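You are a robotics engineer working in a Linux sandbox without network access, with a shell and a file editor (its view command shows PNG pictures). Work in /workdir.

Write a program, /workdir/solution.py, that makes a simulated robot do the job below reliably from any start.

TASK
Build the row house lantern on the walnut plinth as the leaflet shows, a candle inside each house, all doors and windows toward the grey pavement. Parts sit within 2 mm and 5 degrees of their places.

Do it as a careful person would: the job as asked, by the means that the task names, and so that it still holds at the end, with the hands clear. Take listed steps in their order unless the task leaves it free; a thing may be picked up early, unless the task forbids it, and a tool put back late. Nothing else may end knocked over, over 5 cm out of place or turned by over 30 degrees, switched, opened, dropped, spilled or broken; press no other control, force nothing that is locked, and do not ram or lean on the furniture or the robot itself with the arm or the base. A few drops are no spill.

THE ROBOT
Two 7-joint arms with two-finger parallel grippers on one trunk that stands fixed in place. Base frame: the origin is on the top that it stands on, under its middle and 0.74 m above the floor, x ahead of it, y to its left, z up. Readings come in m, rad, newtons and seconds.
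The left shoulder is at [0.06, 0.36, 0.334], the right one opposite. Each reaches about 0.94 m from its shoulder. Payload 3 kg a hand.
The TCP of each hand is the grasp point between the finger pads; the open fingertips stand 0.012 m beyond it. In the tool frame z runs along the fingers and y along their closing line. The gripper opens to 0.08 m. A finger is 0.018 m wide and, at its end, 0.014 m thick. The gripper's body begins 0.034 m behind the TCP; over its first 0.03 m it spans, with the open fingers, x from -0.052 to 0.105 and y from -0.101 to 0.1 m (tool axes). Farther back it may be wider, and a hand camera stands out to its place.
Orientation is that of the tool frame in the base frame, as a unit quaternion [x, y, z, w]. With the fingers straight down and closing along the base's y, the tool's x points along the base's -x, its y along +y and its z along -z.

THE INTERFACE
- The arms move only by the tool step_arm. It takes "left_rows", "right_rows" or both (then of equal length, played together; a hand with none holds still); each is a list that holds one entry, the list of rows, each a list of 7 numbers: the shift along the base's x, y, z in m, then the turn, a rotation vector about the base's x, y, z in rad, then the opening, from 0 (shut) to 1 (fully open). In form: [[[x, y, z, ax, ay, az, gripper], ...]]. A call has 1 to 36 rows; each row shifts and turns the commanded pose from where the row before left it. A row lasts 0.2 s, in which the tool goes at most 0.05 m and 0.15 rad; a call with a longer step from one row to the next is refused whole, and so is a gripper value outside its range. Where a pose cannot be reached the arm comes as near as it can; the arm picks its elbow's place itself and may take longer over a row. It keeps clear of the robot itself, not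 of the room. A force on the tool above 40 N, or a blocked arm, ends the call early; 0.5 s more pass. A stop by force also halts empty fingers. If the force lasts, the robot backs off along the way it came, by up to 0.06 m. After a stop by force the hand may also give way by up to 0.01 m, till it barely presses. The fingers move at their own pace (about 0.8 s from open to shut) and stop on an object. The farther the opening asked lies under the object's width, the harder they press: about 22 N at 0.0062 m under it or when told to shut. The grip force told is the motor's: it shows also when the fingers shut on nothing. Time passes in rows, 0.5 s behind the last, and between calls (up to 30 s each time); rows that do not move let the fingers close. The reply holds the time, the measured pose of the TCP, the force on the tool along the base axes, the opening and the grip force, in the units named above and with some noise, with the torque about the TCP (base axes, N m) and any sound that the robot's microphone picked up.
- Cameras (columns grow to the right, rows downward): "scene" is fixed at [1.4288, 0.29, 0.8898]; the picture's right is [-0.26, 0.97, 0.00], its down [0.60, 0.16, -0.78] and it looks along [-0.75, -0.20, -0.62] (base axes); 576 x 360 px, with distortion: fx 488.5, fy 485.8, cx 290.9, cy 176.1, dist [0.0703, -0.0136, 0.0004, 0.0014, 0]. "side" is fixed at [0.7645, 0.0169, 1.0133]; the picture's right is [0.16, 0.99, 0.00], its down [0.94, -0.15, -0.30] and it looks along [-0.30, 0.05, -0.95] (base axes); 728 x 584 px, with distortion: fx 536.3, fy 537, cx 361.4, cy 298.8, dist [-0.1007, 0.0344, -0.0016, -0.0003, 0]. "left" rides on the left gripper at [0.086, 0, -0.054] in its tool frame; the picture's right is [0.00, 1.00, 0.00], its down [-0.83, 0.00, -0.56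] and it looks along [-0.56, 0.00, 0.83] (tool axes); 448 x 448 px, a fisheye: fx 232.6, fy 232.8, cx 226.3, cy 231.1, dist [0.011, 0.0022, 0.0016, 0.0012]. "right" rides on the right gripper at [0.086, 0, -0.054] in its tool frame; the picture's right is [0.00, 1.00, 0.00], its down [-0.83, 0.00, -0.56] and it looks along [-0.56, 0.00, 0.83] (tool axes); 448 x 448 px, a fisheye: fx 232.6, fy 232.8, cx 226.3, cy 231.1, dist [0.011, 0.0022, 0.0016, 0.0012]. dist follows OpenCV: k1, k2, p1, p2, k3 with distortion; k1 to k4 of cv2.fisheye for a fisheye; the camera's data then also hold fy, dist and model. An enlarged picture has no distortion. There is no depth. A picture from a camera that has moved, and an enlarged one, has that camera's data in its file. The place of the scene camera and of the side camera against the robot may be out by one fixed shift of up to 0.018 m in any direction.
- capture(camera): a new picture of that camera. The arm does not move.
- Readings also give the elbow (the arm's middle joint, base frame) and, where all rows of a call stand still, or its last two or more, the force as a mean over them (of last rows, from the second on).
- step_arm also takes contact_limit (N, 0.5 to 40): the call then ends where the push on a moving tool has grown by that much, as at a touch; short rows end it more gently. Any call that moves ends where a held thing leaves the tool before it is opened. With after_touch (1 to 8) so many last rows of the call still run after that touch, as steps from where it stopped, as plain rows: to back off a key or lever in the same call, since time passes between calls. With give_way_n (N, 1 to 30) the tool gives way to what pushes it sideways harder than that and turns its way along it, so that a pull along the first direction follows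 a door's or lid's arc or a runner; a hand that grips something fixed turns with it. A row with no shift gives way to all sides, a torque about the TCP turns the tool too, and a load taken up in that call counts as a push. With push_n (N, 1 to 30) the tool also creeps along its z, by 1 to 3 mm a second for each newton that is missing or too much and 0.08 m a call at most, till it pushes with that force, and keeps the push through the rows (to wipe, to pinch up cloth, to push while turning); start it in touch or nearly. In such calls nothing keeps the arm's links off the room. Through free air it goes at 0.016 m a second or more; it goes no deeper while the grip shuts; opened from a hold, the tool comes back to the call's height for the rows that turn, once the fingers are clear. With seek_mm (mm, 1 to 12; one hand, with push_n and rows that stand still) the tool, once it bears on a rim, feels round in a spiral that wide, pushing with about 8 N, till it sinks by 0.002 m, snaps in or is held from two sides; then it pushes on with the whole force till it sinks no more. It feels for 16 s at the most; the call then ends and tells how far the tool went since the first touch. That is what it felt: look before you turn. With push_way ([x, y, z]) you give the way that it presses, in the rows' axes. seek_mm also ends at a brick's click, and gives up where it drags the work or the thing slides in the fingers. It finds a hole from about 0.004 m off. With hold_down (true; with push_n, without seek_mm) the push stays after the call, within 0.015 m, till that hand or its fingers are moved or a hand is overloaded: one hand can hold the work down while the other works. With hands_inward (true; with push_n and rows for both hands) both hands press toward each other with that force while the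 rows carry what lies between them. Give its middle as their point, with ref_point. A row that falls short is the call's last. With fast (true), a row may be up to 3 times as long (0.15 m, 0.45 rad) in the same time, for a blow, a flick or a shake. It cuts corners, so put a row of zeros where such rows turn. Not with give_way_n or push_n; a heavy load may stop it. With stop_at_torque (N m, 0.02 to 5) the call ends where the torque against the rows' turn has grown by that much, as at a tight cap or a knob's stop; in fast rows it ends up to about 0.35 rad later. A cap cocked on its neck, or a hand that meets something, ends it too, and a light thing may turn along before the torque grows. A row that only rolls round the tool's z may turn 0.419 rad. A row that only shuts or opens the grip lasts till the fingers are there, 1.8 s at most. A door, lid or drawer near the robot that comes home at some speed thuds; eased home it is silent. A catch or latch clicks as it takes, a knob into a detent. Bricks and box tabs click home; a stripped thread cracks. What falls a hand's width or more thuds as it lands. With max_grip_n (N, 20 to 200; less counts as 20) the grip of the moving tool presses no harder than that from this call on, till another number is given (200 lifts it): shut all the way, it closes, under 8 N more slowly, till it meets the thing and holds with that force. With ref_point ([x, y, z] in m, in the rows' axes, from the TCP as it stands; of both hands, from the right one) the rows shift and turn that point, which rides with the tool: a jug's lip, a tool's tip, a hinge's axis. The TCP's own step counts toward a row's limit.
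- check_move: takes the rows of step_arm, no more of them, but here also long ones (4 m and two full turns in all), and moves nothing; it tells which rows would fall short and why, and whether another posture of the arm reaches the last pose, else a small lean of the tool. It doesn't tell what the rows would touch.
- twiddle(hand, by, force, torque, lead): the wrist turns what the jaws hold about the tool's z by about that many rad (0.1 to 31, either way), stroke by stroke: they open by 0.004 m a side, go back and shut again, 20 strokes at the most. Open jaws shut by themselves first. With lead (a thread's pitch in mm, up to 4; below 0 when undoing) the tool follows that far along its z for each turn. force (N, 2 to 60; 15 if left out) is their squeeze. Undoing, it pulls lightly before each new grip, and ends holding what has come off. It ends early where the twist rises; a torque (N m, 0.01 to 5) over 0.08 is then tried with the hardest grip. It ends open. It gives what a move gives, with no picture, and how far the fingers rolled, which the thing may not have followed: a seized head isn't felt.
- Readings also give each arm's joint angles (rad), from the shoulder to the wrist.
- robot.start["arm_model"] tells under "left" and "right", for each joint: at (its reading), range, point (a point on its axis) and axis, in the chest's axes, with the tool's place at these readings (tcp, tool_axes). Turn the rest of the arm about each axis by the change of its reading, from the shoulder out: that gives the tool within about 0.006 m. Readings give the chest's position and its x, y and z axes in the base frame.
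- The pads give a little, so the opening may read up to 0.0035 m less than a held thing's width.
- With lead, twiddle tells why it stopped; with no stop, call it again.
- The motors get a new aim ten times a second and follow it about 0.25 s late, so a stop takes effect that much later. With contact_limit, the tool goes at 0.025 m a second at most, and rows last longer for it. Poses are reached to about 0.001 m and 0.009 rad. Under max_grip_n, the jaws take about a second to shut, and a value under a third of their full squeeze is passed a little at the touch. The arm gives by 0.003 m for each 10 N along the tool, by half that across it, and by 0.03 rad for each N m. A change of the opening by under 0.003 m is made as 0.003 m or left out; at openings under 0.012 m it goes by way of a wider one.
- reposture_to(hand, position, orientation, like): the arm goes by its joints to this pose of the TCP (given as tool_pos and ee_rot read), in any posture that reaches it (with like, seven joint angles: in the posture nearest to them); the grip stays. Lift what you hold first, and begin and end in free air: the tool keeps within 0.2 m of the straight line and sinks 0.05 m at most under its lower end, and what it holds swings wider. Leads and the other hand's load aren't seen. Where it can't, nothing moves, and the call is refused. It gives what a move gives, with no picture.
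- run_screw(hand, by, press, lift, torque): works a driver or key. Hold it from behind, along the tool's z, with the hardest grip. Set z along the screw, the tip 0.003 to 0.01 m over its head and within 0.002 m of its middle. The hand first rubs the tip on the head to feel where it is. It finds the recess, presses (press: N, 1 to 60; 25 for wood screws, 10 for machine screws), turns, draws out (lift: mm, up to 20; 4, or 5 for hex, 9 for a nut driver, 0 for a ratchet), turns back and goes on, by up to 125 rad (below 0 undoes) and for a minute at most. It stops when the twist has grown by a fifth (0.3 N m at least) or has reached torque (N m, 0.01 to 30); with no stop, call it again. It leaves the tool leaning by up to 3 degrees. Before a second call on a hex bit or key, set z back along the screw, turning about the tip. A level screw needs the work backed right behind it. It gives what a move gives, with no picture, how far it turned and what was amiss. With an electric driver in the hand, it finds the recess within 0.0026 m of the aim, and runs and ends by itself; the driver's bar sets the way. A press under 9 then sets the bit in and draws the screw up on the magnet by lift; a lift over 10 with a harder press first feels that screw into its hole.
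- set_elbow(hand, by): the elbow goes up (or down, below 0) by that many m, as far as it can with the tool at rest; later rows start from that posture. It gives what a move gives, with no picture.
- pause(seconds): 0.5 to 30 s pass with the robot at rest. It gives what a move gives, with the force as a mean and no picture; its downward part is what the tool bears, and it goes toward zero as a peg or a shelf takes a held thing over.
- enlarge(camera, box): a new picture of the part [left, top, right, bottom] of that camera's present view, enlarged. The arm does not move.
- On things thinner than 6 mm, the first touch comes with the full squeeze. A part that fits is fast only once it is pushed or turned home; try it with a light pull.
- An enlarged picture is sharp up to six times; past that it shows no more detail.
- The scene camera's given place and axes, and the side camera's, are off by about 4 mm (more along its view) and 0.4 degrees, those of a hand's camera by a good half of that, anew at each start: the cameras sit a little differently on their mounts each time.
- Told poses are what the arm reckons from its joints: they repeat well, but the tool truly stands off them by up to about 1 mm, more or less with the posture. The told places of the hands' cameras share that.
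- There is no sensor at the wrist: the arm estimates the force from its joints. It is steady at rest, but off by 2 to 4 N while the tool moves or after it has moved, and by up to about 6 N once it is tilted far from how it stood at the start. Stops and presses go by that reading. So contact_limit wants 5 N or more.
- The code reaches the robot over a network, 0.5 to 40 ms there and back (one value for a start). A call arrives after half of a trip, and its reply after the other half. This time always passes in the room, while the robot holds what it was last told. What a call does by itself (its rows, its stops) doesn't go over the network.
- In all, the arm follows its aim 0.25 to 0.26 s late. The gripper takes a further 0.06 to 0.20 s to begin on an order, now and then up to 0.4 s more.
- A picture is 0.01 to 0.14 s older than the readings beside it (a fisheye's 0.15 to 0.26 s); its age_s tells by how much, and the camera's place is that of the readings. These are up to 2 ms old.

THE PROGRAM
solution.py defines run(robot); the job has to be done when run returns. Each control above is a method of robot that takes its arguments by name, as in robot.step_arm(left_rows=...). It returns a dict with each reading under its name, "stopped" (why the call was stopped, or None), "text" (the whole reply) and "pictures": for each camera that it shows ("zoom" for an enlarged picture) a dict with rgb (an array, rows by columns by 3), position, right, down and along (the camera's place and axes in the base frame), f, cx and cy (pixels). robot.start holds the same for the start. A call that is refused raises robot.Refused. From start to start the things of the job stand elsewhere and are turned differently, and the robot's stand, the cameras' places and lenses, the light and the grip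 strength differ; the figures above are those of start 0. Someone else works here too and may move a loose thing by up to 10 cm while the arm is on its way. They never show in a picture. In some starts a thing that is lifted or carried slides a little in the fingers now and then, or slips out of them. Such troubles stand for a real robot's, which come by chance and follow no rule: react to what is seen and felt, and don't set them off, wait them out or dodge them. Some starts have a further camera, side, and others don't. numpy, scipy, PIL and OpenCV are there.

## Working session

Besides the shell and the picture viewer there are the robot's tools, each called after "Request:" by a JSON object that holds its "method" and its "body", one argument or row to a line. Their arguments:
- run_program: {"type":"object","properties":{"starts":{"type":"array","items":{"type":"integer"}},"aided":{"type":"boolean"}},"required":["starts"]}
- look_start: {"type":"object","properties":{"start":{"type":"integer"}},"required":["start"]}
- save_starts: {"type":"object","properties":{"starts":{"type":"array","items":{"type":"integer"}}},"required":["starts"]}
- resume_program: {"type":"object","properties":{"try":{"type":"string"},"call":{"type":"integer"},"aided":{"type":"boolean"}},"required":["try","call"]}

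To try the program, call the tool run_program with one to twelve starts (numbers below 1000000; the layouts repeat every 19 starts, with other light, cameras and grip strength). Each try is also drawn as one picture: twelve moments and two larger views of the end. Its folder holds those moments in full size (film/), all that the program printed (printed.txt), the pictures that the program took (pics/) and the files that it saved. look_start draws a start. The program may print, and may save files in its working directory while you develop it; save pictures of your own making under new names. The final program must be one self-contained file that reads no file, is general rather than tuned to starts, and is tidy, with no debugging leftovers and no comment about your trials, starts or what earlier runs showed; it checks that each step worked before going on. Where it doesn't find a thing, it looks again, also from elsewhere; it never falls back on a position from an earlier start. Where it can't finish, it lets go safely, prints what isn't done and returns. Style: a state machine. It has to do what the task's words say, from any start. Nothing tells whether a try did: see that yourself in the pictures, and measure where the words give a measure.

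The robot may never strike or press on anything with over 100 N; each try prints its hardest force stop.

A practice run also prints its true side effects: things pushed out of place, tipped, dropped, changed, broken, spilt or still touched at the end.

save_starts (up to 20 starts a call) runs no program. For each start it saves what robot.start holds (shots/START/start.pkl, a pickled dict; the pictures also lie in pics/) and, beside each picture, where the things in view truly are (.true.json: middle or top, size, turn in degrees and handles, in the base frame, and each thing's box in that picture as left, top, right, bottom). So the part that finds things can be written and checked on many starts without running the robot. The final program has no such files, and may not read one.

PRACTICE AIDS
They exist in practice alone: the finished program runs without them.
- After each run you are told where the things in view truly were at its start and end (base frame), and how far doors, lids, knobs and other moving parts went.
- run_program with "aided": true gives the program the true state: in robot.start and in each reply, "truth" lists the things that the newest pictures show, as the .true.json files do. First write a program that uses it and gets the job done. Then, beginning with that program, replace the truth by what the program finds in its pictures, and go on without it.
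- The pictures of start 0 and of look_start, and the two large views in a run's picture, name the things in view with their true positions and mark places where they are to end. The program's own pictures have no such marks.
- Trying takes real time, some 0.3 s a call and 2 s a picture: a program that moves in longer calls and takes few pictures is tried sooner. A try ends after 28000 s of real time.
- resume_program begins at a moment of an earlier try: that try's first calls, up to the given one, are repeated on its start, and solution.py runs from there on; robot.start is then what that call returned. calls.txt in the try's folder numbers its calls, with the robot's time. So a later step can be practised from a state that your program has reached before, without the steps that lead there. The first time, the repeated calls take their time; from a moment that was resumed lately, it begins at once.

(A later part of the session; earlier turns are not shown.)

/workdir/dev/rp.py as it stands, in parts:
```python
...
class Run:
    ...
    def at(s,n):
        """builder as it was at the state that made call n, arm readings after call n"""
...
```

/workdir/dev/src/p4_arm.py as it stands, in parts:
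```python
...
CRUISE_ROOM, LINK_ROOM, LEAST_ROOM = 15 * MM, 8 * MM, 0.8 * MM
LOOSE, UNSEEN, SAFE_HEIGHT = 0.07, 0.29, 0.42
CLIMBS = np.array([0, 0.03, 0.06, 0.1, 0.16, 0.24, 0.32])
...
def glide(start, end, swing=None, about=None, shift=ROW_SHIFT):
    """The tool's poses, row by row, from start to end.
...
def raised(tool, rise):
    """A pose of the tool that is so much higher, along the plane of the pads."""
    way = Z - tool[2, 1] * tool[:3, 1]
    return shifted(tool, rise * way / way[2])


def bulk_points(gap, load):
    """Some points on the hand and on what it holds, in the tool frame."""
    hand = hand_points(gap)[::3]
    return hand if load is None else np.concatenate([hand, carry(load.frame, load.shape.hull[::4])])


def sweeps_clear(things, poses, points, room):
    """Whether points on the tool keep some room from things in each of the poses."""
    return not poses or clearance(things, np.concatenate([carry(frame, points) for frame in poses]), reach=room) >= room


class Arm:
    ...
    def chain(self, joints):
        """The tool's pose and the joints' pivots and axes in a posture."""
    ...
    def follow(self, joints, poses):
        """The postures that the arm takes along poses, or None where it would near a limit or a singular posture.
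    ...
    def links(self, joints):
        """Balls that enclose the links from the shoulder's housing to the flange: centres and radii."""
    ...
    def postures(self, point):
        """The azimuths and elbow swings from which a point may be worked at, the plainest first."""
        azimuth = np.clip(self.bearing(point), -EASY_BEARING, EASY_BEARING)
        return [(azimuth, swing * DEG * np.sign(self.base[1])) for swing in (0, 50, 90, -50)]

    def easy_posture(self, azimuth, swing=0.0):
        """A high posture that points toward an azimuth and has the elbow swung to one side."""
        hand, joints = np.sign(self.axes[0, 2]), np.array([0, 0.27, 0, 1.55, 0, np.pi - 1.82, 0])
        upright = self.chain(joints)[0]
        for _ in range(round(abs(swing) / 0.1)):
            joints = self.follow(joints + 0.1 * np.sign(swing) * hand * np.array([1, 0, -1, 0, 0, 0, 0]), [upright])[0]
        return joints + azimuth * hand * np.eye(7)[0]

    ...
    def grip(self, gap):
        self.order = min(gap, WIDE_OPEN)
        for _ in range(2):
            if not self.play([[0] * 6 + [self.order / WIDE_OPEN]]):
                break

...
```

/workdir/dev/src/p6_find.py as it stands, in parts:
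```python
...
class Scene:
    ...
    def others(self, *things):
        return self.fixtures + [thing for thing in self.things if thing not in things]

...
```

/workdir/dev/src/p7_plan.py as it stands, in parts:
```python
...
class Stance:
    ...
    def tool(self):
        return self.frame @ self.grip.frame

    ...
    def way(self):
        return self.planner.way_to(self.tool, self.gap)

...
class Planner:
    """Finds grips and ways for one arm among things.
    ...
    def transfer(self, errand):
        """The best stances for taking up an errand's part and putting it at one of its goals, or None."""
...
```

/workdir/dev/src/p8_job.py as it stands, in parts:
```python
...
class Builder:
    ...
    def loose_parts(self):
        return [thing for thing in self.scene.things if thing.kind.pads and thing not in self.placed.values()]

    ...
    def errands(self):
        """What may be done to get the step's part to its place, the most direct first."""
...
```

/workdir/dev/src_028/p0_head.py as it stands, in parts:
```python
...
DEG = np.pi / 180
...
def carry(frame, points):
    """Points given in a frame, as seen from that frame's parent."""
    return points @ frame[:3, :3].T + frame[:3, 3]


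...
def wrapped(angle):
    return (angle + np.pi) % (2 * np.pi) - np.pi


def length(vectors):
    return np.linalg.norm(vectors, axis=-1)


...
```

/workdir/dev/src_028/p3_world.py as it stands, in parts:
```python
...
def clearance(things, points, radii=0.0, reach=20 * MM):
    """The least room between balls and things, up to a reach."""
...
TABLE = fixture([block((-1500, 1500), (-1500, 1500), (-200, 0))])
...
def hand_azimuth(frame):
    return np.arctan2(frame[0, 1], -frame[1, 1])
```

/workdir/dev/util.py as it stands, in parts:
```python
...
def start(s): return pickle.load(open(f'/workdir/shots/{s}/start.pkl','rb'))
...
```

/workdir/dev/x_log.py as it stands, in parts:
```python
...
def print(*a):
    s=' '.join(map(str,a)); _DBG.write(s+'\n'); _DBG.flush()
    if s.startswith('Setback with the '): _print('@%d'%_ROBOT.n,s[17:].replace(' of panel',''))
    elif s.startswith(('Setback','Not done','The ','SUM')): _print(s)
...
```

```bash
cd /workdir/dev; cat > t_why8.py <<'E'
from rp import *
def why(arm,joints,start,end,things,gap,load):
    hand,laden=bulk_points(gap,None),bulk_points(gap,load); swing=wrapped(hand_azimuth(end)-hand_azimuth(start))
    base=LOOSE+CRUISE_ROOM-min(carry(f,laden)[:,2].min()-f[2,3] for f in (start,end)); heights=np.unique(np.maximum(base+CLIMBS,min(start[2,3],end[2,3]))); out=[]
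    for swing in (swing,swing-2*np.pi*np.sign(swing)):
        for h in heights:
            first,last=(raised(f,max(0,h-f[2,3])) for f in (start,end)); up,ac,down=glide(start,first),glide(first,last,swing,arm.base),glide(last,end)
            if not sweeps_clear(things,ac,laden,CRUISE_ROOM): continue
            P=arm.follow(joints,up+ac+down)
            if P is None:
                k=max(k for k in range(len(up+ac+down)) if arm.follow(joints,(up+ac+down)[:k]) is not None); q=(arm.follow(joints,(up+ac+down)[:k]) or [joints])[-1]
                out.append('sw%.0f h%.2f limit at %d/%d/%d/%d %s'%(swing/DEG,h,k,len(up),len(ac),len(down),q.round(2))); break
            c,rr=arm.links(P[-1]); T=[t for t in things if t is not arm.pedestal]; rooms=[clearance(T,c[i:i+1],rr[i]) for i in range(len(c))]
            out.append('sw%.0f h%.2f link%d %.1f hand %.1f q%s'%(swing/DEG,h,np.argmin(rooms),min(rooms)*1e3,clearance(things,np.concatenate([carry(f,hand) for f in down]))*1e3,P[-1].round(2))); break
    return out
for a in sys.argv[1:]:
    name,n0,n=a.split(':'); n=int(n); n0=int(n0); r=Run(name); snaps=r.snaps
    r.snaps=[[s for s in snaps if s['n']==n0 and s['state']=='approach'][0]|{'n':0}]; b=r.at(n0); arm=b.arm; print(arm.limits.round(2).tolist())
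    r.snaps=[[s for s in snaps if s['n']==n and s['state']=='transport'][0]|{'n':0}]; b2=r.at(n)
    part=min(b.loose_parts(),key=lambda t:length(t.centre-b2.arm.tool[:3,3])); b.part=part; e=next(b.errands())
    pl=Planner(arm,b.scene.others(part)); pick,put=pl.transfer(e); print(a,'pick az%.0f put az%.0f tilt %.0f'%(hand_azimuth(pick.tool)/DEG,hand_azimuth(put.tool)/DEG,np.arcsin(put.tool[2,0])/DEG),'forecast',pick.way.posture.round(2),'real',b2.arm.joints.round(2))
    print('  direct',why(arm,arm.joints,arm.tool,put.tool,pl.things,put.gap,None)); print('  leads',why(arm,pick.way.posture,pick.tool,put.tool,pl.things,put.gap,pick.grip.load)); print('  real',why(b2.arm,b2.arm.joints,b2.arm.tool,put.tool,b2.scene.others()+[TABLE],put.gap,b2.arm.load))
    for po in arm.postures(put.tool[:3,3]): j=arm.easy_posture(*po); print('  easy',round(po[1]/DEG),why(arm,j,arm.chain(j)[0],put.tool,pl.things,put.gap,b2.arm.load))
E
python3 t_why8.py 030_start78:693:702 030_start79:781:790
```

```text
[[-2.86, 2.86], [-1.73, 1.73], [-2.86, 2.86], [0.52, 3.04], [-2.86, 2.86], [-0.35, 3.12], [-3.65, 2.08]]
030_start78:693:702 pick az72 put az156 tilt -30 forecast [-1.6   1.43  1.23  2.42 -1.21  1.03 -1.29] real [-1.6   1.43  1.22  2.42 -1.21  1.03 -1.3 ]
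  direct ['sw161 h0.16 link0 20.0 hand 3.0 q[-0.66  0.99  1.26  2.69 -2.2   1.    1.89]', 'sw-199 h0.20 limit at 18/3/31/6 [-0.99  1.24  1.72  2.39 -1.33  1.68 -3.5 ]']
  leads ['sw84 h0.19 link0 20.0 hand 3.0 q[-0.58  0.82  1.22  2.67 -2.17  0.86  1.99]', 'sw-276 h0.23 limit at 32/7/37/6 [-0.71  1.33  1.82  2.41 -1.4   2.05 -3.5 ]']
  real ['sw84 h0.19 limit at 23/6/13/5 [-0.61  0.78  1.27  2.68 -2.12  0.83  1.98]', 'sw-276 h0.23 limit at 32/7/37/6 [-0.72  1.33  1.82  2.41 -1.4   2.05 -3.5 ]']
  easy 0 ['sw25 h0.19 limit at 8/0/10/5 [ 0.6  -0.22  0.2   2.78 -0.59  0.18  0.89]', 'sw-335 h0.19 limit at 30/0/48/5 [ 0.73  0.07  0.18  2.12 -0.17  1.25 -3.54]']
  easy 50 ['sw25 h0.19 limit at 9/0/10/5 [-0.04 -0.34  1.09  2.89  0.34  0.    0.31]', 'sw-335 h0.19 limit at 34/0/48/5 [-0.53  0.55  1.6   2.21 -0.81  1.39 -3.54]']
  easy 90 ['sw25 h0.19 limit at 11/0/10/5 [-1.44  0.22  2.17  2.75 -1.58  0.32  1.77]', 'sw-335 h0.19 limit at 36/0/48/5 [-0.45  1.24  1.78  2.25 -1.32  1.89 -3.49]']
  easy -50 ['sw25 h0.19 limit at 11/0/10/5 [ 1.28 -0.15 -0.55  2.75 -1.53  0.22  1.77]', 'sw-335 h0.19 limit at 29/0/48/5 [ 1.5   0.1  -0.62  2.09 -0.06  1.27 -3.5 ]']
[[-2.86, 2.86], [-1.73, 1.73], [-2.86, 2.86], [0.52, 3.04], [-2.86, 2.86], [-0.35, 3.12], [-3.65, 2.08]]
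030_start79:781:790 pick az-156 put az144 tilt -30 forecast [-0.28  0.97  0.82  1.81 -1.66  0.89  1.93] real [-0.28  0.96  0.82  1.82 -1.67  0.88  1.94]
  direct ['sw166 h0.20 link0 20.0 hand 6.4 q[-0.62  0.74  1.14  2.64 -2.29  0.62  1.85]', 'sw-194 h0.20 limit at 15/3/30/6 [-0.56  1.18  1.54  1.9  -1.3   1.62 -3.55]']
  leads ['sw-60 h0.23 link0 20.0 hand 6.4 q[-0.61  0.72  1.13  2.64 -2.29  0.61  1.86]', 'sw300 h0.23 limit at 10/7/40/6 [-0.38  0.64  1.06  1.86 -1.22  1.16  1.94]']
  real ['sw-60 h0.23 limit at 21/7/12/6 [-1.22  0.5   1.8   2.76 -1.73  0.41  1.48]', 'sw300 h0.23 limit at 10/7/40/6 [-0.39  0.63  1.06  1.87 -1.22  1.14  1.94]']
  easy 0 ['sw10 h0.19 limit at 8/0/10/5 [ 0.64 -0.22  0.12  2.83 -0.28  0.09  0.39]', 'sw-350 h0.19 limit at 29/0/50/5 [ 0.67  0.08  0.18  2.07 -0.13  1.27 -3.46]']
  easy 50 ['sw10 h0.19 limit at 8/0/10/5 [ 0.13 -0.28  0.82  2.8   0.58  0.12 -0.24]', 'sw-350 h0.19 limit at 34/0/50/5 [-0.58  0.58  1.61  2.19 -0.82  1.41 -3.55]']
  easy 90 ['sw10 h0.19 limit at 8/0/10/5 [-1.38  0.39  2.03  2.72 -1.21  0.35  1.05]', 'sw-350 h0.19 limit at 36/0/50/5 [-0.5   1.24  1.78  2.23 -1.32  1.89 -3.51]']
  easy -50 ['sw10 h0.19 limit at 8/0/10/5 [ 1.33 -0.25 -0.67  2.76 -0.9   0.19  0.84]', 'sw-350 h0.19 limit at 29/0/50/5 [ 1.44  0.1  -0.61  2.08 -0.06  1.27 -3.51]']
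```

```bash
cd /workdir/dev; ls; wc -l src/*.py; cat build.py; ls /workdir /workdir/runs | head -80
```

```text
all_big.sh
all_st.sh
base.py
build.py
col.sh
e1.py
e2.py
e3.py
e4.py
e5.py
e6.py
e7.py
e8.py
ed.py
fin.py
kin0.py
lint.py
meas.py
mont.py
mont2.py
moves.py
off.py
par1.pkl
par2.pkl
rp.py
scene_10.pkl
scene_13.pkl
scene_15.pkl
scene_24.pkl
scene_3.pkl
scene_8.pkl
sf1.py
sf2.py
sf3.py
sf4.py
shapefit.py
src
src_019
src_021
src_024
src_025
src_028
stats.py
t_arm.py
t_balls.py
t_bias.py
t_big.py
t_big2.py
t_big3.py
t_blk.py
t_cal.py
t_cal2.py
t_chain.py
t_col.py
t_es.py
t_find.py
t_find2.py
t_find3.py
t_flip.py
t_flip2.py
t_fp.py
t_fp2.py
t_fp3.py
t_free.py
t_grip.py
t_h3.py
t_h4.py
t_held.py
t_held2.py
t_j6.py
t_map.py
t_mast.py
t_mast2.py
t_mem.py
t_nr.py
t_off.py
t_off2.py
t_peg.py
t_pl.py
t_plan.py
t_plan0.py
t_q.py
t_rel.py
t_rel2.py
t_rep.py
t_sh.py
t_sing.py
t_st.py
t_st2.py
t_sv.py
t_time.py
t_track.py
t_track2.py
t_tree.py
t_ver.py
t_why.py
t_why2.py
t_why3.py
t_why4.py
t_why5.py
t_why6.py
t_why7.py
t_why8.py
tr1.py
util.py
vw.py
x_fault.py
x_fault2.py
x_log.py
x_mast.py
x_survey.py
x_trim.py
    92 src/p0_head.py
   141 src/p1_mesh.py
   147 src/p2_kit.py
    83 src/p3_world.py
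   283 src/p4_arm.py
   426 src/p5_see.py
   174 src/p6_find.py
   233 src/p7_plan.py
   588 src/p8_job.py
  2167 total
import sys,glob
parts=sys.argv[1:] or sorted(glob.glob('/workdir/dev/src/p*.py'))
open('/workdir/solution.py','w').write('\n\n\n'.join(open(p).read().strip('\n') for p in parts)+'\n')
/workdir:
dev
pics
runs
shots
solution.py
start0

/workdir/runs:
002_start1
003_start0
004_start0
005_start0
006_start0
007_start0
008_start15
009_start10
009_start13
009_start24
009_start3
009_start8
010_start3
011_start3
012_start3
013_start6
014_start0
015_start0
016_start0
017_start0
018_start12
018_start15
018_start6
019_start15
019_start2
019_start4
019_start5
020_start7
021_start11
021_start14
021_start16
021_start17
021_start18
021_start9
022_start19
022_start20
022_start22
022_start33
022_start36
022_start37
023_start23
023_start25
023_start27
023_start29
023_start31
023_start32
023_start34
024_start38
024_start40
024_start43
024_start45
024_start47
024_start49
024_start53
025_start39
025_start41
025_start42
025_start44
025_start46
025_start51
025_start54
026_start58
026_start59
026_start62
026_start64
026_start65
026_start66
026_start67
027_start68
027_start69
```

```bash
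cd /workdir/dev; cat src/p7_plan.py
```

```text
# ---------------------------------------------------------------- planning grips

FINE_LEAN, ROUGH_LEAN, TUMBLE = 62 * DEG, 78 * DEG, 30 * DEG
MARGINS, AMPLE = ((6 * MM, 0.0), (3.5 * MM, 1.0), (2 * MM, 2.5)), 3 * MM
# For each axis of a part, the turns that bring the closing line of the fingers onto it.
SQUARINGS = ((90 * Z, -90 * Z), (0 * Z, 180 * Z), (90 * X, -90 * X))


@dataclass(eq=False)
class Grip:
    """How the fingers hold a part: the tool's pose in the part's frame."""
    kind: Kind
    frame: np.ndarray
    width: float
    cost: float = 0.0

    @property
    def load(self):
        return Thing(self.kind.shape, inverse(self.frame), self.kind)


def grips(kind):
    for rank, (axis, shift, height) in enumerate(kind.pads):
        centre = np.array([shift, 0, height] if axis else [0, shift, height]) * MM
        for squaring in SQUARINGS[axis][:1 if kind.spun and axis == 1 else 2]:
            for tilt in range(-180, 180, 10):
                rotation = turn(squaring * DEG) @ hand_turn(0, tilt * DEG)
                awkward = kind.spun and (axis == 2 or 10 < tilt < 110)
                yield Grip(kind, pose(centre - PAD_CENTRE * rotation[:, 2], rotation), kind.widths[axis],
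                           0.6 * rank + 5 * awkward)


def spins(kind, frame):
    """The poses in which a part is just as it is in this one."""
    if not kind.spun:
        return [frame]
    first = np.arctan2(frame[2, 1], frame[2, 0]) if lean(frame) > 10 * DEG else -heading(frame)
    return [frame @ pose(rotation=turn((first + angle * DEG) * Z)) for angle in range(0, 360, 12)]


def releases(part):
    """The leans and heights at which a part may be let go so that it settles more upright, the gentlest first."""
    corners = part.shape.vertices
    steep = 0.85 * np.arctan2(corners[corners[:, 2] < 1 * MM, 0].max(), part.shape.centre[2])
    ways = ((0, 0), (steep / 2, 0), (steep, 0), (steep, 20 * MM), (np.pi / 2, 0), (np.pi / 2, 20 * MM))
    return [(angle, rise) for angle, rise in ways if angle < max(lean(part.frame) - TUMBLE, DEG)]


def hovers(tool):
    """Poses above one of the tool from which the camera sees past a held part to where it goes."""
    tilt = np.arcsin(tool[2, 0])
    back = np.clip(60 * MM * np.tan(min(37 * DEG + tilt, 80 * DEG)), 0, 80 * MM) * level(hand_azimuth(tool))
    return [shifted(tool, rise * MM * Z - share * back) for rise in (60, 80, 110, 150) for share in (1, 0.5, 1.5, 0)]


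@dataclass
class Errand:
    """A part and the poses that it may be put in.

    A final errand takes the part to its place; a retreat only frees the hand.
    """
    part: Thing
    goals: list
    final: bool = False
    retreat: bool = False

    @property
    def most_lean(self):
        return FINE_LEAN if self.final else ROUGH_LEAN


@dataclass(eq=False)
class Stance:
    """The hand on a part at one end of a transfer."""
    planner: 'Planner'
    grip: Grip
    frame: np.ndarray
    cost: float

    @property
    def tool(self):
        return self.frame @ self.grip.frame

    @cached_property
    def opening(self):
        """The widest gap for which the fingers have room, with the cost of its tightness; or None."""
        for margin, cost in MARGINS:
            gap = self.grip.width + 2 * margin
            points = carry(self.tool, hand_points(gap))
            room = clearance(self.planner.things, points, reach=AMPLE)
            if room > 0.45 * margin and clearance([self.grip.load.at(self.frame)], points, reach=AMPLE) > 0.45 * margin:
                return gap, cost + 1.5 * (AMPLE - room) / MM
        return None

    @property
    def gap(self):
        return self.opening[0]

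    @cached_property
    def way(self):
        return self.planner.way_to(self.tool, self.gap)

    @cached_property
    def is_allowed(self):
        return self.planner.allows(self.way)

    def amend(self, planner, frame, leeway):
        """Takes a newly measured pose but keeps the gap; tells whether the hand still gets there."""
        self.frame = frame
        self.way = planner.way_to(self.tool, self.gap, leeway=leeway)
        return self.way is not None and planner.allows(self.way)


def cheapest(options):
    """Those of the options (tuples of stances) that the hand has room for and the arm a way to, by cost."""
    queue = [(sum(stance.cost for stance in option), i, False) for i, option in enumerate(options)]
    heapq.heapify(queue)
    while queue:
        cost, i, measured = heapq.heappop(queue)
        if not measured and all(stance.opening for stance in options[i]):
            heapq.heappush(queue, (cost + sum(stance.opening[1] for stance in options[i]), i, True))
        elif measured and all(stance.way for stance in options[i]):
            yield options[i]


class Planner:
    """Finds grips and ways for one arm among things.

    Given a posture, it supposes the arm to be in it.  With some whim, it tries other stances than the best.
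    """

    def __init__(self, arm, things, posture=None, whim=0):
        self.arm, self.things, self.supposed = arm, things + [TABLE], posture is not None
        self.whim, self.dice = min(whim, 3), np.random.default_rng(whim)
        self.joints = arm.easy_posture(*posture) if self.supposed else arm.joints
        self.tool = arm.chain(self.joints)[0] if self.supposed else arm.tool

    def way_to(self, tool, gap, **limits):
        return self.arm.route(self.joints, self.tool, tool, self.things, gap, self.arm.load, **limits)

    def leads_on(self, way, tool, stance, load):
        """Whether a stance can be taken from a pose of the tool at the end of a way."""
        return self.arm.route(way.posture, tool, stance.tool, self.things, stance.gap, load) is not None

    def allows(self, way):
        return self.supposed or self.arm.can_drive(way.poses)

    def visit(self, tools, ceiling, then):
        """A way to the first of these poses that has room round it and leads on to a given stance, or None."""
        arm = self.arm
        points = bulk_points(arm.gap, arm.load)
        for tool in tools:
            if arm.reaches(tool) and sweeps_clear(self.things, [tool], points, LINK_ROOM):
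                way = self.way_to(tool, arm.gap, ceiling=ceiling)
                if way and (then is None or self.leads_on(way, tool, then, arm.load)) and self.allows(way):
                    return way
        return None

    def stances(self, grip, frames, most_lean):
        for frame in frames:
            tool = frame @ grip.frame
            tilt, roll = np.pi - lean(tool), abs(tool[2, 1])
            if tilt > most_lean or roll > 0.5 or (HAND_CORNERS @ tool[2, :3]).min() < -tool[2, 3]:
                continue
            if self.arm.reaches(tool):
                twist = abs(wrapped(hand_azimuth(tool) - self.arm.bearing(tool[:3, 3])))
                cost = grip.cost / 2 + tilt / (20 * DEG) + 10 * roll + 0.2 * twist
                yield Stance(self, grip, frame, cost + self.whim * self.dice.random() / 2)

    def transfer(self, errand):
        """The best stances for taking up an errand's part and putting it at one of its goals, or None."""
        starts, options = spins(errand.part.kind, errand.part.frame), []
        for grip in grips(errand.part.kind):
            picks = list(self.stances(grip, starts, ROUGH_LEAN))
            options += itertools.product(picks, self.stances(grip, errand.goals, errand.most_lean) if picks else ())
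        for pick, put in itertools.islice(cheapest(options), 60):
            if self.leads_on(pick.way, pick.tool, put, pick.grip.load) and pick.is_allowed and put.is_allowed:
                return pick, put
        return None

    def delivery(self, grip, errand):
        """The best stance for putting the held part at one of an errand's goals, and a way to above it; or None."""
        options = [(put,) for put in self.stances(grip, errand.goals, errand.most_lean)]
        for put, in itertools.islice(cheapest(options), 60):
            way = self.visit(hovers(put.tool), LOOSE, put)
            if way and put.is_allowed:
                return put, way
        return None


# ---------------------------------------------------------------- the leaflet's steps

@dataclass(eq=False)
class Step:
    """One part's place in the plinth's frame, its panel on the leaflet and the step just under it."""
    panel: int
    kind: Kind
    place: np.ndarray
    under: 'Step' = None

    def __str__(self):
        return f'the {self.kind.name} of panel {self.panel}'

    @property
    def support(self):
        """The step that this one mates with; None for the plinth."""
        return self.under if self.under and self.under.kind is not CANDLE else None

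    def rests_on(self, other):
        return self.under is not None and (self.under is other or self.under.rests_on(other))


def leaflet_steps():
    steps, tops = [], {}

    def add(panel, kind, house, x=0, y=0, z=0):
        place = pose(np.array([(house - 1) * PITCH + x, ROW + y, SLAB + z]) * MM)
        tops[house] = Step(panel, kind, place, tops.get(house))
        steps.append(tops[house])

    eaves = GROUND_HEIGHT + UPPER_HEIGHT
    for house in range(3):
        add(2, CANDLE, house, z=DISC)
    for panel, kinds, height in ((3, GROUND, 0), (4, UPPER, GROUND_HEIGHT)):
        for house, paint in enumerate(COLOURS):
            add(panel, kinds[paint], house, z=height)
    add(5, UPPER['teal'], 1, z=eaves)
    add(6, GABLE, 0, z=eaves)
    add(6, MANSARD, 2, z=eaves)
    add(6, FLAT, 1, z=eaves + UPPER_HEIGHT)
    add(7, CHIMNEY, 2, *MANSARD_PEG + eaves * Z)
    add(7, CHIMNEY, 1, *FLAT_PEG + (eaves + UPPER_HEIGHT) * Z)
    return steps + [Step(8, TREE, pose(np.array(where) * MM)) for where in TREE_PEGS]
```

```bash
cd /workdir/dev; cat src/p8_job.py
```

```text
# ---------------------------------------------------------------- the job

PARKED = {'left': 45 * DEG, 'right': -110 * DEG}
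# Each survey's stations: their distance and bearings from the left arm, the hand's twist and the view's slope.
SURVEYS = ((0.48, (2, -24, -50, -76), 0, 22), (0.52, (12, -16, -44, -70), -60, 12), (0.5, (-6, -32, -58, -80), 50, 30))
TILES = [(right, down) for right in (-0.25, 0.25) for down in (-0.37, 0.14)]
# Views of the plinth that calibrate a camera: azimuth from the arm's bearing, slope, distance.
CALIBRATION = ((-5, 40, 0.3), (-50, 25, 0.45), (-95, 30, 0.2), (175, 30, 0.3), (85, 10, 0.22))
# Azimuths to look from, the best first: any side, those that show a front or a back, and those across a first view.
SIDES = np.array([0, 40, -40, 90, -90, 135, -135, 180])
FRONT_VIEWS = np.array([0, 30, -30, 180, 150, 210, 55, -55, 90, -90])
CROSS_VIEWS = np.array([70, -70, 110, -110, 40, -40, 180])
SEARCH_ORDER = (GROUND['teal'], GROUND['yellow'], GROUND['red'], FLAT, GABLE, MANSARD, TREE, CANDLE, CHIMNEY)
MOST_SETBACKS, MOST_SURVEYS = 10, 24
# How far off a part is left: if more is to be built on it, if nothing is, if it has been built on, and at the most.
BEARING, TOPMOST, COVERED, TOLERANCE = 1.1 * MM, 1.5 * MM, 1.8 * MM, 2 * MM
RISE_LIMIT, TURN_LIMIT = 2.2 * MM, 3 * DEG
# How much of the joints' play is used to keep a house plumb.
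LIP_PLAY, PEG_PLAY, TURN_PLAY = 0.6 * MM, 0.2 * MM, 0.8 * DEG


class State(Enum):
    SURVEY = auto()
    CALIBRATE = auto()
    TAKE_STOCK = auto()
    CHOOSE = auto()
    INSPECT = auto()
    PLAN = auto()
    APPROACH = auto()
    GRASP = auto()
    TRANSPORT = auto()
    SEAT = auto()
    RELEASE = auto()
    VERIFY = auto()
    MEASURE = auto()
    PUT_BACK = auto()
    RECOVER = auto()
    FINISH = auto()
    DONE = auto()


def mismatch(thing, frame):
    """By how much a thing's middle is beside and above where a pose would put it, and turned from that."""
    shift, rotation = thing.centre - thing.at(frame).centre, frame[:3, :3].T @ thing.frame[:3, :3]
    return length(shift[:2]), shift[2], lean(rotation) if thing.kind.spun else length(turn_between(np.eye(3), rotation))


class Builder:
    """The state machine.  Each state has a method of its name, which returns the next state."""

    def __init__(self, robot):
        self.troubles = Halted, robot.Refused, ValueError, cv2.error
        self.arms = [Arm(robot, 'left'), Arm(robot, 'right')]
        self.cameras = {arm: Camera(arm) for arm in self.arms}
        self.scene = Scene([MAST] + [arm.pedestal for arm in self.arms])
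        self.steps, self.setbacks = leaflet_steps(), Counter()
        self.inspected, self.placed, self.verified, self.measured = set(), {}, set(), True
        self.surveys, self.fruitless, self.wides, self.tiles = 0, 0, [], []
        self.plinth, self.seatings = Thing(PLINTH.shape, np.eye(4), PLINTH), 0
        self.arm = self.step = self.part = self.errand = self.stance = None

    def run(self):
        state = State.SURVEY
        while state is not State.DONE:
            if self.setbacks[self.step] > 2 * MOST_SETBACKS:
                state = State.FINISH
            try:
                state = getattr(self, state.name.lower())()
            except self.troubles as trouble:
                state = self.setback(trouble, State.RECOVER)

    # -- helpers

    @property
    def camera(self):
        return self.cameras[self.arm]

    def setback(self, reason, state):
        self.setbacks[self.step] += 1
        print(f'Setback with {self.step or "the survey"}: {reason}')
        return state

    def use(self, arm):
        """Parks the other arm, so that this one has the table to itself."""
        if arm is not self.arm:
            other, = set(self.arms) - {arm}
            other.stand(PARKED[other.name])
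            if self.arm:
                arm.stand(0)
            self.arm = arm

    def solve(self, task, point, without=None):
        """A planner's answer to a task; the arm takes another posture if only that gives one."""
        things, whim = self.scene.others(without), self.setbacks[self.step]
        answer = task(Planner(self.arm, things, None, whim))
        for posture in self.arm.postures(point):
            if not answer and task(Planner(self.arm, things, posture, whim)):
                self.arm.stand(*posture)
                answer = task(Planner(self.arm, things, None, whim))
        return answer

    def go_to(self, tools, ceiling=LOOSE, then=None):
        """Brings the hand to rest at the first of these poses that it can reach, and from there a given stance."""
        way = tools and self.solve(lambda planner: planner.visit(tools, ceiling, then), tools[0][:3, 3])
        if way:
            self.arm.drive(way.poses)
            self.arm.settle()
        return bool(way)

    def look_at(self, thing, azimuths, slopes=(35, 22), margin=25 * MM):
        """A close picture of a thing from the first of the azimuths that gives a free view, or None."""
        camera, covers = self.camera, self.scene.others(thing)
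        top = carry(thing.frame, thing.shape.hull[::5])
        top = top[top[:, 2] > thing.centre[2]]

        def is_free(tool):
            eye = (tool @ camera.mount)[:3, 3]
            return np.any([cover.hides(eye, top) for cover in covers], axis=0).mean() < 0.35

        tools = (camera.viewpoint(thing.centre, azimuth, slope * DEG, distance)
                 for azimuth in azimuths for distance in (0.24, 0.33, 0.44) for slope in slopes)
        if self.go_to(list(filter(is_free, tools))):
            return camera.picture_of(thing.centre, thing.shape.radius + margin)
        return None

    def scrutinise(self, part):
        """The best reading of a loose part from near by, in doubt from two sides; None if there is no view."""
        front = self.arm.bearing(part.centre) if part.kind.spun else np.arctan2(*-part.frame[1::-1, 1])
        picture, covers = self.look_at(part, front + FRONT_VIEWS * DEG), self.scene.others(part)
        fit = picture and self.scene.examine(part.kind, part.centre, [picture], covers)
        if fit and fit.edges < CERTAIN:
            second = self.look_at(part, hand_azimuth(self.arm.tool) + CROSS_VIEWS * DEG)
            return self.scene.examine_freely(part.kind, part.centre, [picture, second] if second else [picture], covers)
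        return fit

    def missing(self, kind):
        """How many parts that look like a kind are still to be found."""
        kinds = look_alikes(kind)
        return max(0, sum(step.kind in kinds for step in self.steps) - len(self.scene.all(*kinds)))

    def loose_parts(self):
        return [thing for thing in self.scene.things if thing.kind.pads and thing not in self.placed.values()]

    def refit(self, thing, picture, reach, firmness=CLOSE_UP):
        covers = self.scene.others(thing)
        return Fit.of(settle(thing, [picture], covers, reach, firmness), [picture], covers)

    def above(self, step):
        """The steps whose parts stand over that of a step, from below."""
        return [other for other in self.steps if other in self.placed and other.rests_on(step)]

    def build(self, without=None):
        """The plinth and the parts that show on it as one thing, and those parts."""
        parts = [self.plinth] + [part for step, part in self.placed.items()
                                 if part is not without and not (step.kind is CANDLE and self.above(step))]
        lofts = [(carry(inverse(self.plinth.frame) @ part.frame, rings), paints)
                 for part in parts for rings, paints in part.shape.lofts]
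        shape = Shape(lofts, 3 * MM)
        return Thing(shape, self.plinth.frame, Kind('build', shape, PLINTH.paint)), parts

    def move_build(self, frame):
        """Puts the plinth level at a pose, and with it all that is built on it."""
        change = levelled(frame) @ inverse(self.plinth.frame)
        for thing in self.placed.values():
            thing.frame = change @ thing.frame
        self.plinth.frame = levelled(frame)

    def follow_build(self, picture, without=None):
        """Measures the build in a picture; tells whether it is there."""
        whole, parts = self.build(without)
        covers = self.scene.others(*parts)
        fit = Fit.of(settle(whole, [picture], covers, 4 * MM, CLOSE_UP), [picture], covers)
        if fit.edges > LIKELY:
            self.move_build(fit.thing.frame)
        return fit.edges > LIKELY

    def gauge(self, pictures):
        """The plinth and each part that shows on it, with how it stands in pictures from several sides."""
        whole, parts = self.build()
        return dict(zip(parts, adjust(self.camera, whole, parts, pictures, self.scene.others(*parts))))

    def is_amiss(self, step, found, limit):
        """Whether a step's part is found too far off its place."""
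        shift, rise, angle = mismatch(found, self.plinth.frame @ step.place)
        return shift > limit or rise > RISE_LIMIT or angle > TURN_LIMIT

    def redo(self, step, found):
        """Takes a step up again whose part is found off its place."""
        shift, _, angle = mismatch(found, self.plinth.frame @ step.place)
        self.step, self.part = step, self.placed[step]
        self.part.frame = found.frame
        self.verified.discard(step)
        return self.setback(f'it is {shift / MM:.1f} mm and {angle / DEG:.1f} degrees off', State.PLAN)

    def forget(self, part):
        """Takes a part off the table's map and off the build."""
        self.scene.things.remove(part)
        self.placed = {step: thing for step, thing in self.placed.items() if thing is not part}
        self.verified &= set(self.placed)

    def lose(self, part, reason):
        self.forget(part)
        return self.setback(reason, State.SURVEY)

    def holds(self):
        return self.arm.load is not None and self.arm.gap > self.stance.grip.width / 2

    def stagings(self, part, lies, rise=0.0):
        """Poses for putting a part down on free spots, lying in one of some ways."""
        spots = self.scene.free_spots(part, self.plinth.centre)
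        return [shifted(self.scene.resting(part.kind, turn(angle * DEG * Z) @ lie, spot).frame, rise * Z)
                for spot in spots for lie in lies for angle in range(0, 360, 45)]

    def clearings(self, thing, reach):
        """Errands that take away the loose parts within reach of a thing, the nearest first."""
        distances = {other: thing.distance(other.centre[None], reach)[0] for other in self.loose_parts()}
        for other in sorted(distances, key=distances.get):
            if distances[other] < reach and (other is not self.part or thing is self.part):
                yield Errand(other, self.stagings(other, [other.frame[:3, :3]]))

    def errands(self):
        """What may be done to get the step's part to its place, the most direct first."""
        part = self.part
        if self.above(self.step):
            top = self.placed[self.above(self.step)[-1]]
            yield Errand(top, self.stagings(top, [top.kind.stand]))
            return
        if part.kind.spun or lean(part.frame) < TUMBLE:
            yield Errand(part, spins(part.kind, self.plinth.frame @ self.step.place), final=True)
        yield from self.clearings(self.plinth, 40 * MM)
        for angle, rise in releases(part):
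            axes = (Y, -Y, X, -X)[:1 if angle == 0 else 2 if part.kind.spun else 4]
            yield Errand(part, self.stagings(part, [turn(angle * axis) for axis in axes], rise))
        yield from self.clearings(part, 80 * MM)

    # -- the states

    def survey(self):
        """Looks over the table from above and finds the plinth, the leaflet and the trays."""
        if self.surveys == MOST_SURVEYS:
            return State.FINISH
        self.use(self.arms[0])
        camera, scene = self.camera, self.scene
        radius, bearings, twist, slope = SURVEYS[self.surveys % len(SURVEYS)]
        self.surveys, self.wides, self.tiles = self.surveys + 1, [], []
        for bearing in bearings:
            target = self.arm.base + radius * level(bearing * DEG)
            if self.go_to([camera.viewpoint(target, (bearing + twist + more) * DEG, slope * DEG, 0.5)
                           for more in (0, -30, 30, -60, 60, 90, -90, 120)], UNSEEN):
                self.wides.append(camera.enlarge((0, 0), 0.64))
                self.tiles += [camera.enlarge(direction, 0.293) for direction in TILES]
        if not self.wides:
            raise Halted('no station can be reached')
        if camera.gains is None:
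            camera.balance(self.wides, square(0.3, 30) + WORK_MIDDLE)
        scene.recheck(scene.all(PLINTH), self.wides, SURE)
        if not scene.all(PLINTH):
            self.find_plinth()
        scene.recheck(scene.all(LEAFLET, TRAY), self.wides, FAINT)
        for kind, count in ((LEAFLET, 1), (TRAY, 2)):
            scene.search(kind, self.wides, count - len(scene.all(kind)), LIKELY)
        if not (scene.all(PLINTH) and scene.all(LEAFLET)):
            return State.SURVEY
        return State.TAKE_STOCK if camera.calibrated else State.CALIBRATE

    def find_plinth(self):
        """Searches for the plinth; what is built on it goes with it."""
        kind, scene = self.build()[0].kind, Scene(self.scene.fixtures + self.scene.all(LEAFLET))
        scene.search(kind, self.wides, 1, FAINT)
        for found in scene.things:
            self.move_build(found.frame)
            self.scene.things.append(self.plinth)

    def calibrate(self):
        """Looks at the plinth from all sides to learn how the camera sits on the hand."""
        camera, plinth, covers = self.camera, self.plinth, self.scene.others(self.plinth)
        bearing, pictures = self.arm.bearing(plinth.centre), []
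        for azimuth, slope, distance in CALIBRATION:
            side = bearing + azimuth * DEG
            if self.go_to([camera.viewpoint(plinth.centre, side + more * DEG, slope * DEG, distance + back)
                           for back in (0, 0.08, 0.16) for more in (0, 25, -25)]):
                pictures.append(camera.enlarge((0, -0.04), 0.474))
        if camera.gains is None and pictures:
            camera.balance(pictures, square(0.2, 30) + plinth.frame[:3, 3])
        hull = carry(plinth.frame, plinth.shape.hull[::20])
        far = [picture for picture in self.wides + self.tiles
               if picture.camera is camera and picture.shows(hull, covers).mean() > 0.6]
        found = self.gauge(pictures + far)[plinth]
        if len(pictures) < 3 or min(Fit.of(found, [picture], covers, 1 * MM).edges for picture in pictures) < LIKELY:
            camera.error = np.eye(4)
            return self.setback('the views of the plinth do not agree', State.SURVEY)
        camera.calibrated = True
        self.move_build(found.frame)
        return State.TAKE_STOCK if self.arm is self.arms[0] else State.PLAN

    def take_stock(self):
        """Finds the loose parts in the survey's pictures; looks again from elsewhere if one is missing."""
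< truncated lines 298-301 >
...cene.others(thing), 5 * MM).frame
        scene.recheck(self.loose_parts(), self.tiles)
        for kind in SEARCH_ORDER:
            scene.search(kind, self.tiles, self.missing(kind), SURE)
        for kind in filter(self.missing, SEARCH_ORDER):
            for far in scene.candidates(kind, self.tiles, self.missing(kind) + 4):
                near = self.scrutinise(far.thing)
                fit, bar = (near, SURE) if near else (far, LIKELY)
                if fit.edges > bar:
                    scene.admit(fit)
                if not self.missing(kind):
                    break
        self.wides, self.tiles = [], []
        complete = len(scene.all(TRAY)) == 2 and not any(map(self.missing, SEARCH_ORDER))
        self.fruitless = 0 if complete else self.fruitless + 1
        if 0 < self.fruitless < len(SURVEYS):
            return State.SURVEY
        return State.MEASURE if self.placed else State.CHOOSE

    def choose(self):
        """Picks the leaflet's next step and a part for it."""
        due = [step for step in self.steps if step not in self.verified]
        due = [step for step in due if step.panel == due[0].panel and self.setbacks[step] < MOST_SETBACKS]
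        step = min(due, key=lambda step: self.setbacks[step] // 3, default=None)
        self.use(self.arms[0])
        if not self.measured and (step is None or step.panel > self.step.panel):
            return State.MEASURE
        if step is None:
            return State.FINISH
        self.step = step
        if step in self.placed:
            return State.VERIFY
        goal = carry(self.plinth.frame, step.place[:3, 3])
        alike = [part for part in self.loose_parts() if part.kind in look_alikes(step.kind)]
        unsure = [part for part in alike if part not in self.inspected]
        parts = [part for part in alike if part.kind is step.kind] or unsure
        if not parts:
            return self.setback('no such part is to be seen', State.SURVEY)
        parts.sort(key=lambda part: length(part.centre - goal))
        self.part = parts[self.setbacks[step] // 2 % len(parts)]
        return State.INSPECT

    def inspect(self):
        """Makes sure from near by what the part is, how it lies and where its front is."""
        part = self.part
        for _ in range(3):
            fit = self.scrutinise(part)
            if fit is None:
                return State.PLAN
            if fit.edges < SURE or fit.paint < 0.25:
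                return self.lose(part, 'the part has gone')
            shift, _, angle = mismatch(part, fit.thing.frame)
            part.shape, part.frame, part.kind = fit.thing.shape, fit.thing.frame, fit.thing.kind
            if shift < 10 * MM and angle < 20 * DEG:
                break
        self.inspected.add(part)
        return State.PLAN if part.kind is self.step.kind else self.setback('it is another part', State.CHOOSE)

    def plan(self):
        """Finds an errand for the part, and an arm and a grip for that errand."""
        for self.errand in self.errands():
            part = self.errand.part
            stances = self.solve(lambda planner: planner.transfer(self.errand), part.centre, part)
            if stances:
                self.stance = stances[0]
                return State.APPROACH
            other, = set(self.arms) - {self.arm}
            if any(Planner(other, self.scene.others(part), posture).transfer(self.errand)
                   for posture in other.postures(part.centre)) and self.setbacks[self.step] < MOST_SETBACKS:
                self.use(other)
                return self.setback('it takes the other arm', State.PLAN if self.camera.calibrated else State.CALIBRATE)
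        if self.step not in self.placed:
            self.forget(self.part)
        return self.setback('there is no way to grip it', State.SURVEY)

    def approach(self):
        """Stands off from the part, ready to grip, and measures it a last time."""
        part, tool = self.errand.part, self.stance.tool
        self.arm.order = self.stance.gap
        if not self.go_to([shifted(tool, away * MM * way) for away in (80, 110, 150) for way in (-tool[:3, 2], Z)],
                          then=self.stance):
            return self.setback('there is no room above the part', State.CHOOSE)
        picture = self.camera.picture_of(part.centre, part.shape.radius + 15 * MM)
        fit = self.refit(part, picture, 6 * MM, CLOSE_UP if lean(part.frame) < 1 * DEG else LYING)
        if fit.edges < SURE:
            return self.lose(part, 'the part has gone')
        part.frame = fit.thing.frame
        return State.GRASP

    def grasp(self):
        """Feels down round the part, shuts the fingers and checks what they hold."""
        arm, part, pick = self.arm, self.errand.part, self.stance
        frame = min(spins(part.kind, part.frame), key=lambda frame: np.abs(frame - pick.frame).sum())
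        if not pick.amend(Planner(arm, self.scene.others(part)), frame, 2.3 * MM):
            return self.setback('the grip no longer fits', State.CHOOSE)
        arm.drive(pick.way.lead)
        if arm.feel_down(pick.tool, 3 * MM) > 2.5 * MM:
            arm.lift(60 * MM)
            return self.setback('the hand met something', State.SURVEY)
        arm.grip(0)
        if not -6 * MM < arm.gap - pick.grip.width < 2.5 * MM:
            arm.grip(max(pick.gap, arm.gap + 6 * MM))
            arm.lift(60 * MM)
            return self.setback('the fingers do not hold it', State.CHOOSE)
        arm.load, part.frame, self.seatings = pick.grip.load, frame, 0
        self.forget(part)
        return State.TRANSPORT

    def transport(self):
        """Carries the part to just above where it goes."""
        delivery = self.solve(lambda planner: planner.delivery(self.stance.grip, self.errand), self.plinth.centre)
        if not delivery:
            return self.setback('there is no way to carry it', State.PUT_BACK)
        self.stance, way = delivery
        self.arm.drive(way.poses)
        self.arm.settle()
        return State.SEAT

    def seat(self):
        """Measures the held part and its support from one spot, then feels it down into place."""
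        arm, camera, put, aim = self.arm, self.camera, self.stance, self.stance.frame
        held = arm.load.at(arm.tool @ arm.load.frame)
        fit = settle_held(held, camera.picture_of(held.centre, held.shape.radius + 12 * MM))
        if not self.holds():
            raise Halted('the part has left the fingers')
        if fit.edges > LIKELY:
            arm.load = held.at(inverse(arm.tool) @ fit.thing.frame)
        elif self.errand.final:
            return self.setback('the part sits oddly in the fingers', State.PUT_BACK)
        put.grip = Grip(held.kind, inverse(arm.load.frame), put.grip.width)
        if self.errand.final:
            aim = self.aim(aim)
            if aim is None:
                return self.setback('its support is not where it was', State.PUT_BACK)
        self.seatings += 1
        again = State.TRANSPORT if self.seatings < 3 else State.PUT_BACK
        if not put.amend(Planner(arm, self.scene.others()), aim, 1.2 * MM):
            return self.setback('there is no way down', again)
        arm.drive(put.way.lead)
        if not self.errand.final:
            arm.feel_down(shifted(put.tool, -4 * MM * Z), 15 * MM)
        elif arm.feel_down(shifted(put.tool, 0.3 * MM * Z), 11 * MM) > 3 * MM:
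            return self.setback('it does not go down', again)
        return State.RELEASE

    def aim(self, planned):
        """Where to seat the part: on its support, and within the joint's play toward the plinth's grid; or None."""
        step, picture = self.step, self.camera.picture_of(planned[:3, 3], 70 * MM)
        if not self.follow_build(picture):
            return None
        support = self.placed[step.support] if step.support else self.plinth
        fit = self.refit(support, picture, 0)
        if fit.edges < LIKELY:
            return None
        joint = inverse(step.support.place) @ step.place if step.support else step.place
        drift = inverse(support.frame @ joint) @ self.plinth.frame @ step.place
        play = PEG_PLAY if step.kind.spun else LIP_PLAY
        place = fit.thing.frame @ joint @ pose(np.clip(drift[:3, 3], -play, play) * (1, 1, 0),
                                               turn(np.clip(heading(drift), -TURN_PLAY, TURN_PLAY) * Z))
        return pose(place[:3, 3], planned[:3, :3]) if step.kind.spun else levelled(place)

    def release(self):
        """Opens the fingers at the moment when the part is on its mark."""
        arm, part = self.arm, self.errand.part
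        if self.errand.final:
            arm.trim(self.stance.tool)
            self.placed[self.step], self.measured = part, False
        arm.grip(self.stance.gap)
        arm.load, part.frame = None, self.stance.frame
        self.scene.things.append(part)
        if self.errand.final:
            return State.VERIFY
        return self.setback('a part is set aside', State.SURVEY if self.errand.retreat else State.CHOOSE)

    def verify(self):
        """Makes sure from near by that the step's part sits in its place; in doubt it looks from other sides."""
        step, part, fits = self.step, self.placed[self.step], []
        for aside in (0, 100, 100):
            picture = self.look_at(part, hand_azimuth(self.arm.tool) + (aside + SIDES) * DEG)
            if picture is None:
                return self.setback('it cannot be seen', State.SURVEY)
            if not self.follow_build(self.camera.picture_of((part.centre + self.plinth.centre) / 2, 0.13), part):
                return self.setback('the plinth is not where it was', State.SURVEY)
            due, covers = self.plinth.frame @ step.place, self.scene.others(part)
            fit = Fit.of(settle(part.at(due), [picture], covers, 4 * MM), [picture], covers)
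            if fit.edges < CERTAIN:
                astray = settle(part, [picture], covers, 15 * MM)
                crooked = Fit.of(settle_freely(astray, [picture], covers), [picture], covers)
                fit = crooked if crooked.edges > fit.edges + 0.15 and crooked.seen > 0.8 * fit.seen else fit
            fits.append(fit)
            if fit.edges > SURE and not self.is_amiss(step, fit.thing, 1.5 * TOLERANCE):
                break
        else:
            fit = best(fits)
        if fit.edges < LIKELY:
            self.verified.discard(step.under)
            return self.lose(part, 'it is not in its place')
        if self.is_amiss(step, fit.thing, 1.5 * TOLERANCE):
            return self.redo(step, fit.thing)
        self.verified.add(step)
        return State.CHOOSE

    def measure(self):
        """Measures each part against the plinth, from all sides so that the camera's faults cancel."""
        camera, middle, pictures = self.camera, carry(self.plinth.frame, 50 * MM * Z), []
        for azimuth in heading(self.plinth.frame) + np.array([-45, -135, 135, 45]) * DEG:
            if self.go_to([camera.viewpoint(middle, azimuth + more * DEG, slope * DEG, distance)
                           for more in (0, 25, -25) for distance in (0.3, 0.36, 0.45) for slope in (50, 40, 28)]):
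                pictures.append(camera.picture_of(middle, 0.145))
        error, fits = camera.error, {}
        for part, found in self.gauge(pictures).items():
            reverse = found.at(found.frame @ pose(rotation=turn(np.pi * Z)))
            covers = self.scene.others(part)
            fits[part] = best(Fit.of(reading, pictures, covers, 1 * MM) for reading in (found, reverse))
        camera.error = error
        if fits[self.plinth].edges < LIKELY:
            return self.setback('the plinth is not where it was', State.SURVEY)
        self.move_build(fits[self.plinth].thing.frame)
        shown = {step: fits[self.placed[step]].thing for step in self.steps if self.placed.get(step) in fits}
        for step, thing in shown.items():
            height = (self.plinth.frame @ step.place)[2, 3]
            self.placed[step].frame = levelled(shifted(thing.frame, (height - thing.frame[2, 3]) * Z))
            if fits[self.placed[step]].edges < LIKELY and not self.above(step):
                self.verified.discard(step)
        for step, thing in shown.items():
            bears = any(other.support is step for other in self.steps)
            limit = (COVERED if self.above(step) else BEARING if bears else TOPMOST) + 0.15 * MM * self.setbacks[step]
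            if self.setbacks[step] < MOST_SETBACKS and self.is_amiss(step, thing, min(limit, TOLERANCE)):
                return self.redo(step, thing)
        self.measured = True
        return State.CHOOSE

    def put_back(self):
        """Takes the held part back to where it came from or to a free spot; failing that, lets go of it."""
        if self.errand.retreat:
            self.let_go()
            return State.SURVEY
        part = self.errand.part
        origin = [part.frame] if self.scene.floor(part.centre) < SLAB * MM and lean(part.frame) < 2 * DEG else []
        self.errand = Errand(part, origin + self.stagings(part, [part.kind.stand, part.frame[:3, :3]]), retreat=True)
        return State.TRANSPORT

    def let_go(self):
        """Lowers what is held over a free spot until it rests, and opens the fingers."""
        arm = self.arm
        self.go_to([pose(spot + 90 * MM * Z, hand_turn(hand_azimuth(arm.tool) + side * DEG))
                    for spot in self.scene.free_spots(arm.load, arm.tool[:3, 3]) for side in SIDES])
        arm.feel_down(shifted(arm.tool, -arm.tool[2, 3] * Z), 50 * MM)
        arm.grip(arm.gap + 10 * MM)
        arm.load = None

    def recover(self):
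        """Gets the hand clear after a move went wrong."""
        arm = self.arm
        if arm is None:
            return State.SURVEY
        arm.settle()
        if self.holds():
            arm.lift(40 * MM)
            return State.PUT_BACK
        if arm.load and self.errand.final:
            part = arm.load.at(self.plinth.frame @ self.step.place)
            if length((arm.tool @ arm.load.frame - part.frame)[:2, 3]) < 15 * MM:
                self.scene.things.append(part)
                self.placed[self.step], self.measured = part, False
                arm.load = None
                arm.lift(60 * MM)
                return State.VERIFY
        arm.load = None
        arm.stand(*arm.postures(arm.tool[:3, 3])[0])
        return State.SURVEY

    def finish(self):
        """Leaves the hands empty and clear, and tells how far the job got."""
        try:
            if self.arm:
                if self.holds():
                    self.let_go()
                self.arm.stand(0)
        except self.troubles as trouble:
            print(f'The arm could not be parked: {trouble}')
        undone = [str(step) for step in self.steps if step not in self.verified]
        print('Not done: ' + ', '.join(undone) if undone else 'The lantern is built.')
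        return State.DONE


def run(robot):
    Builder(robot).run()
```

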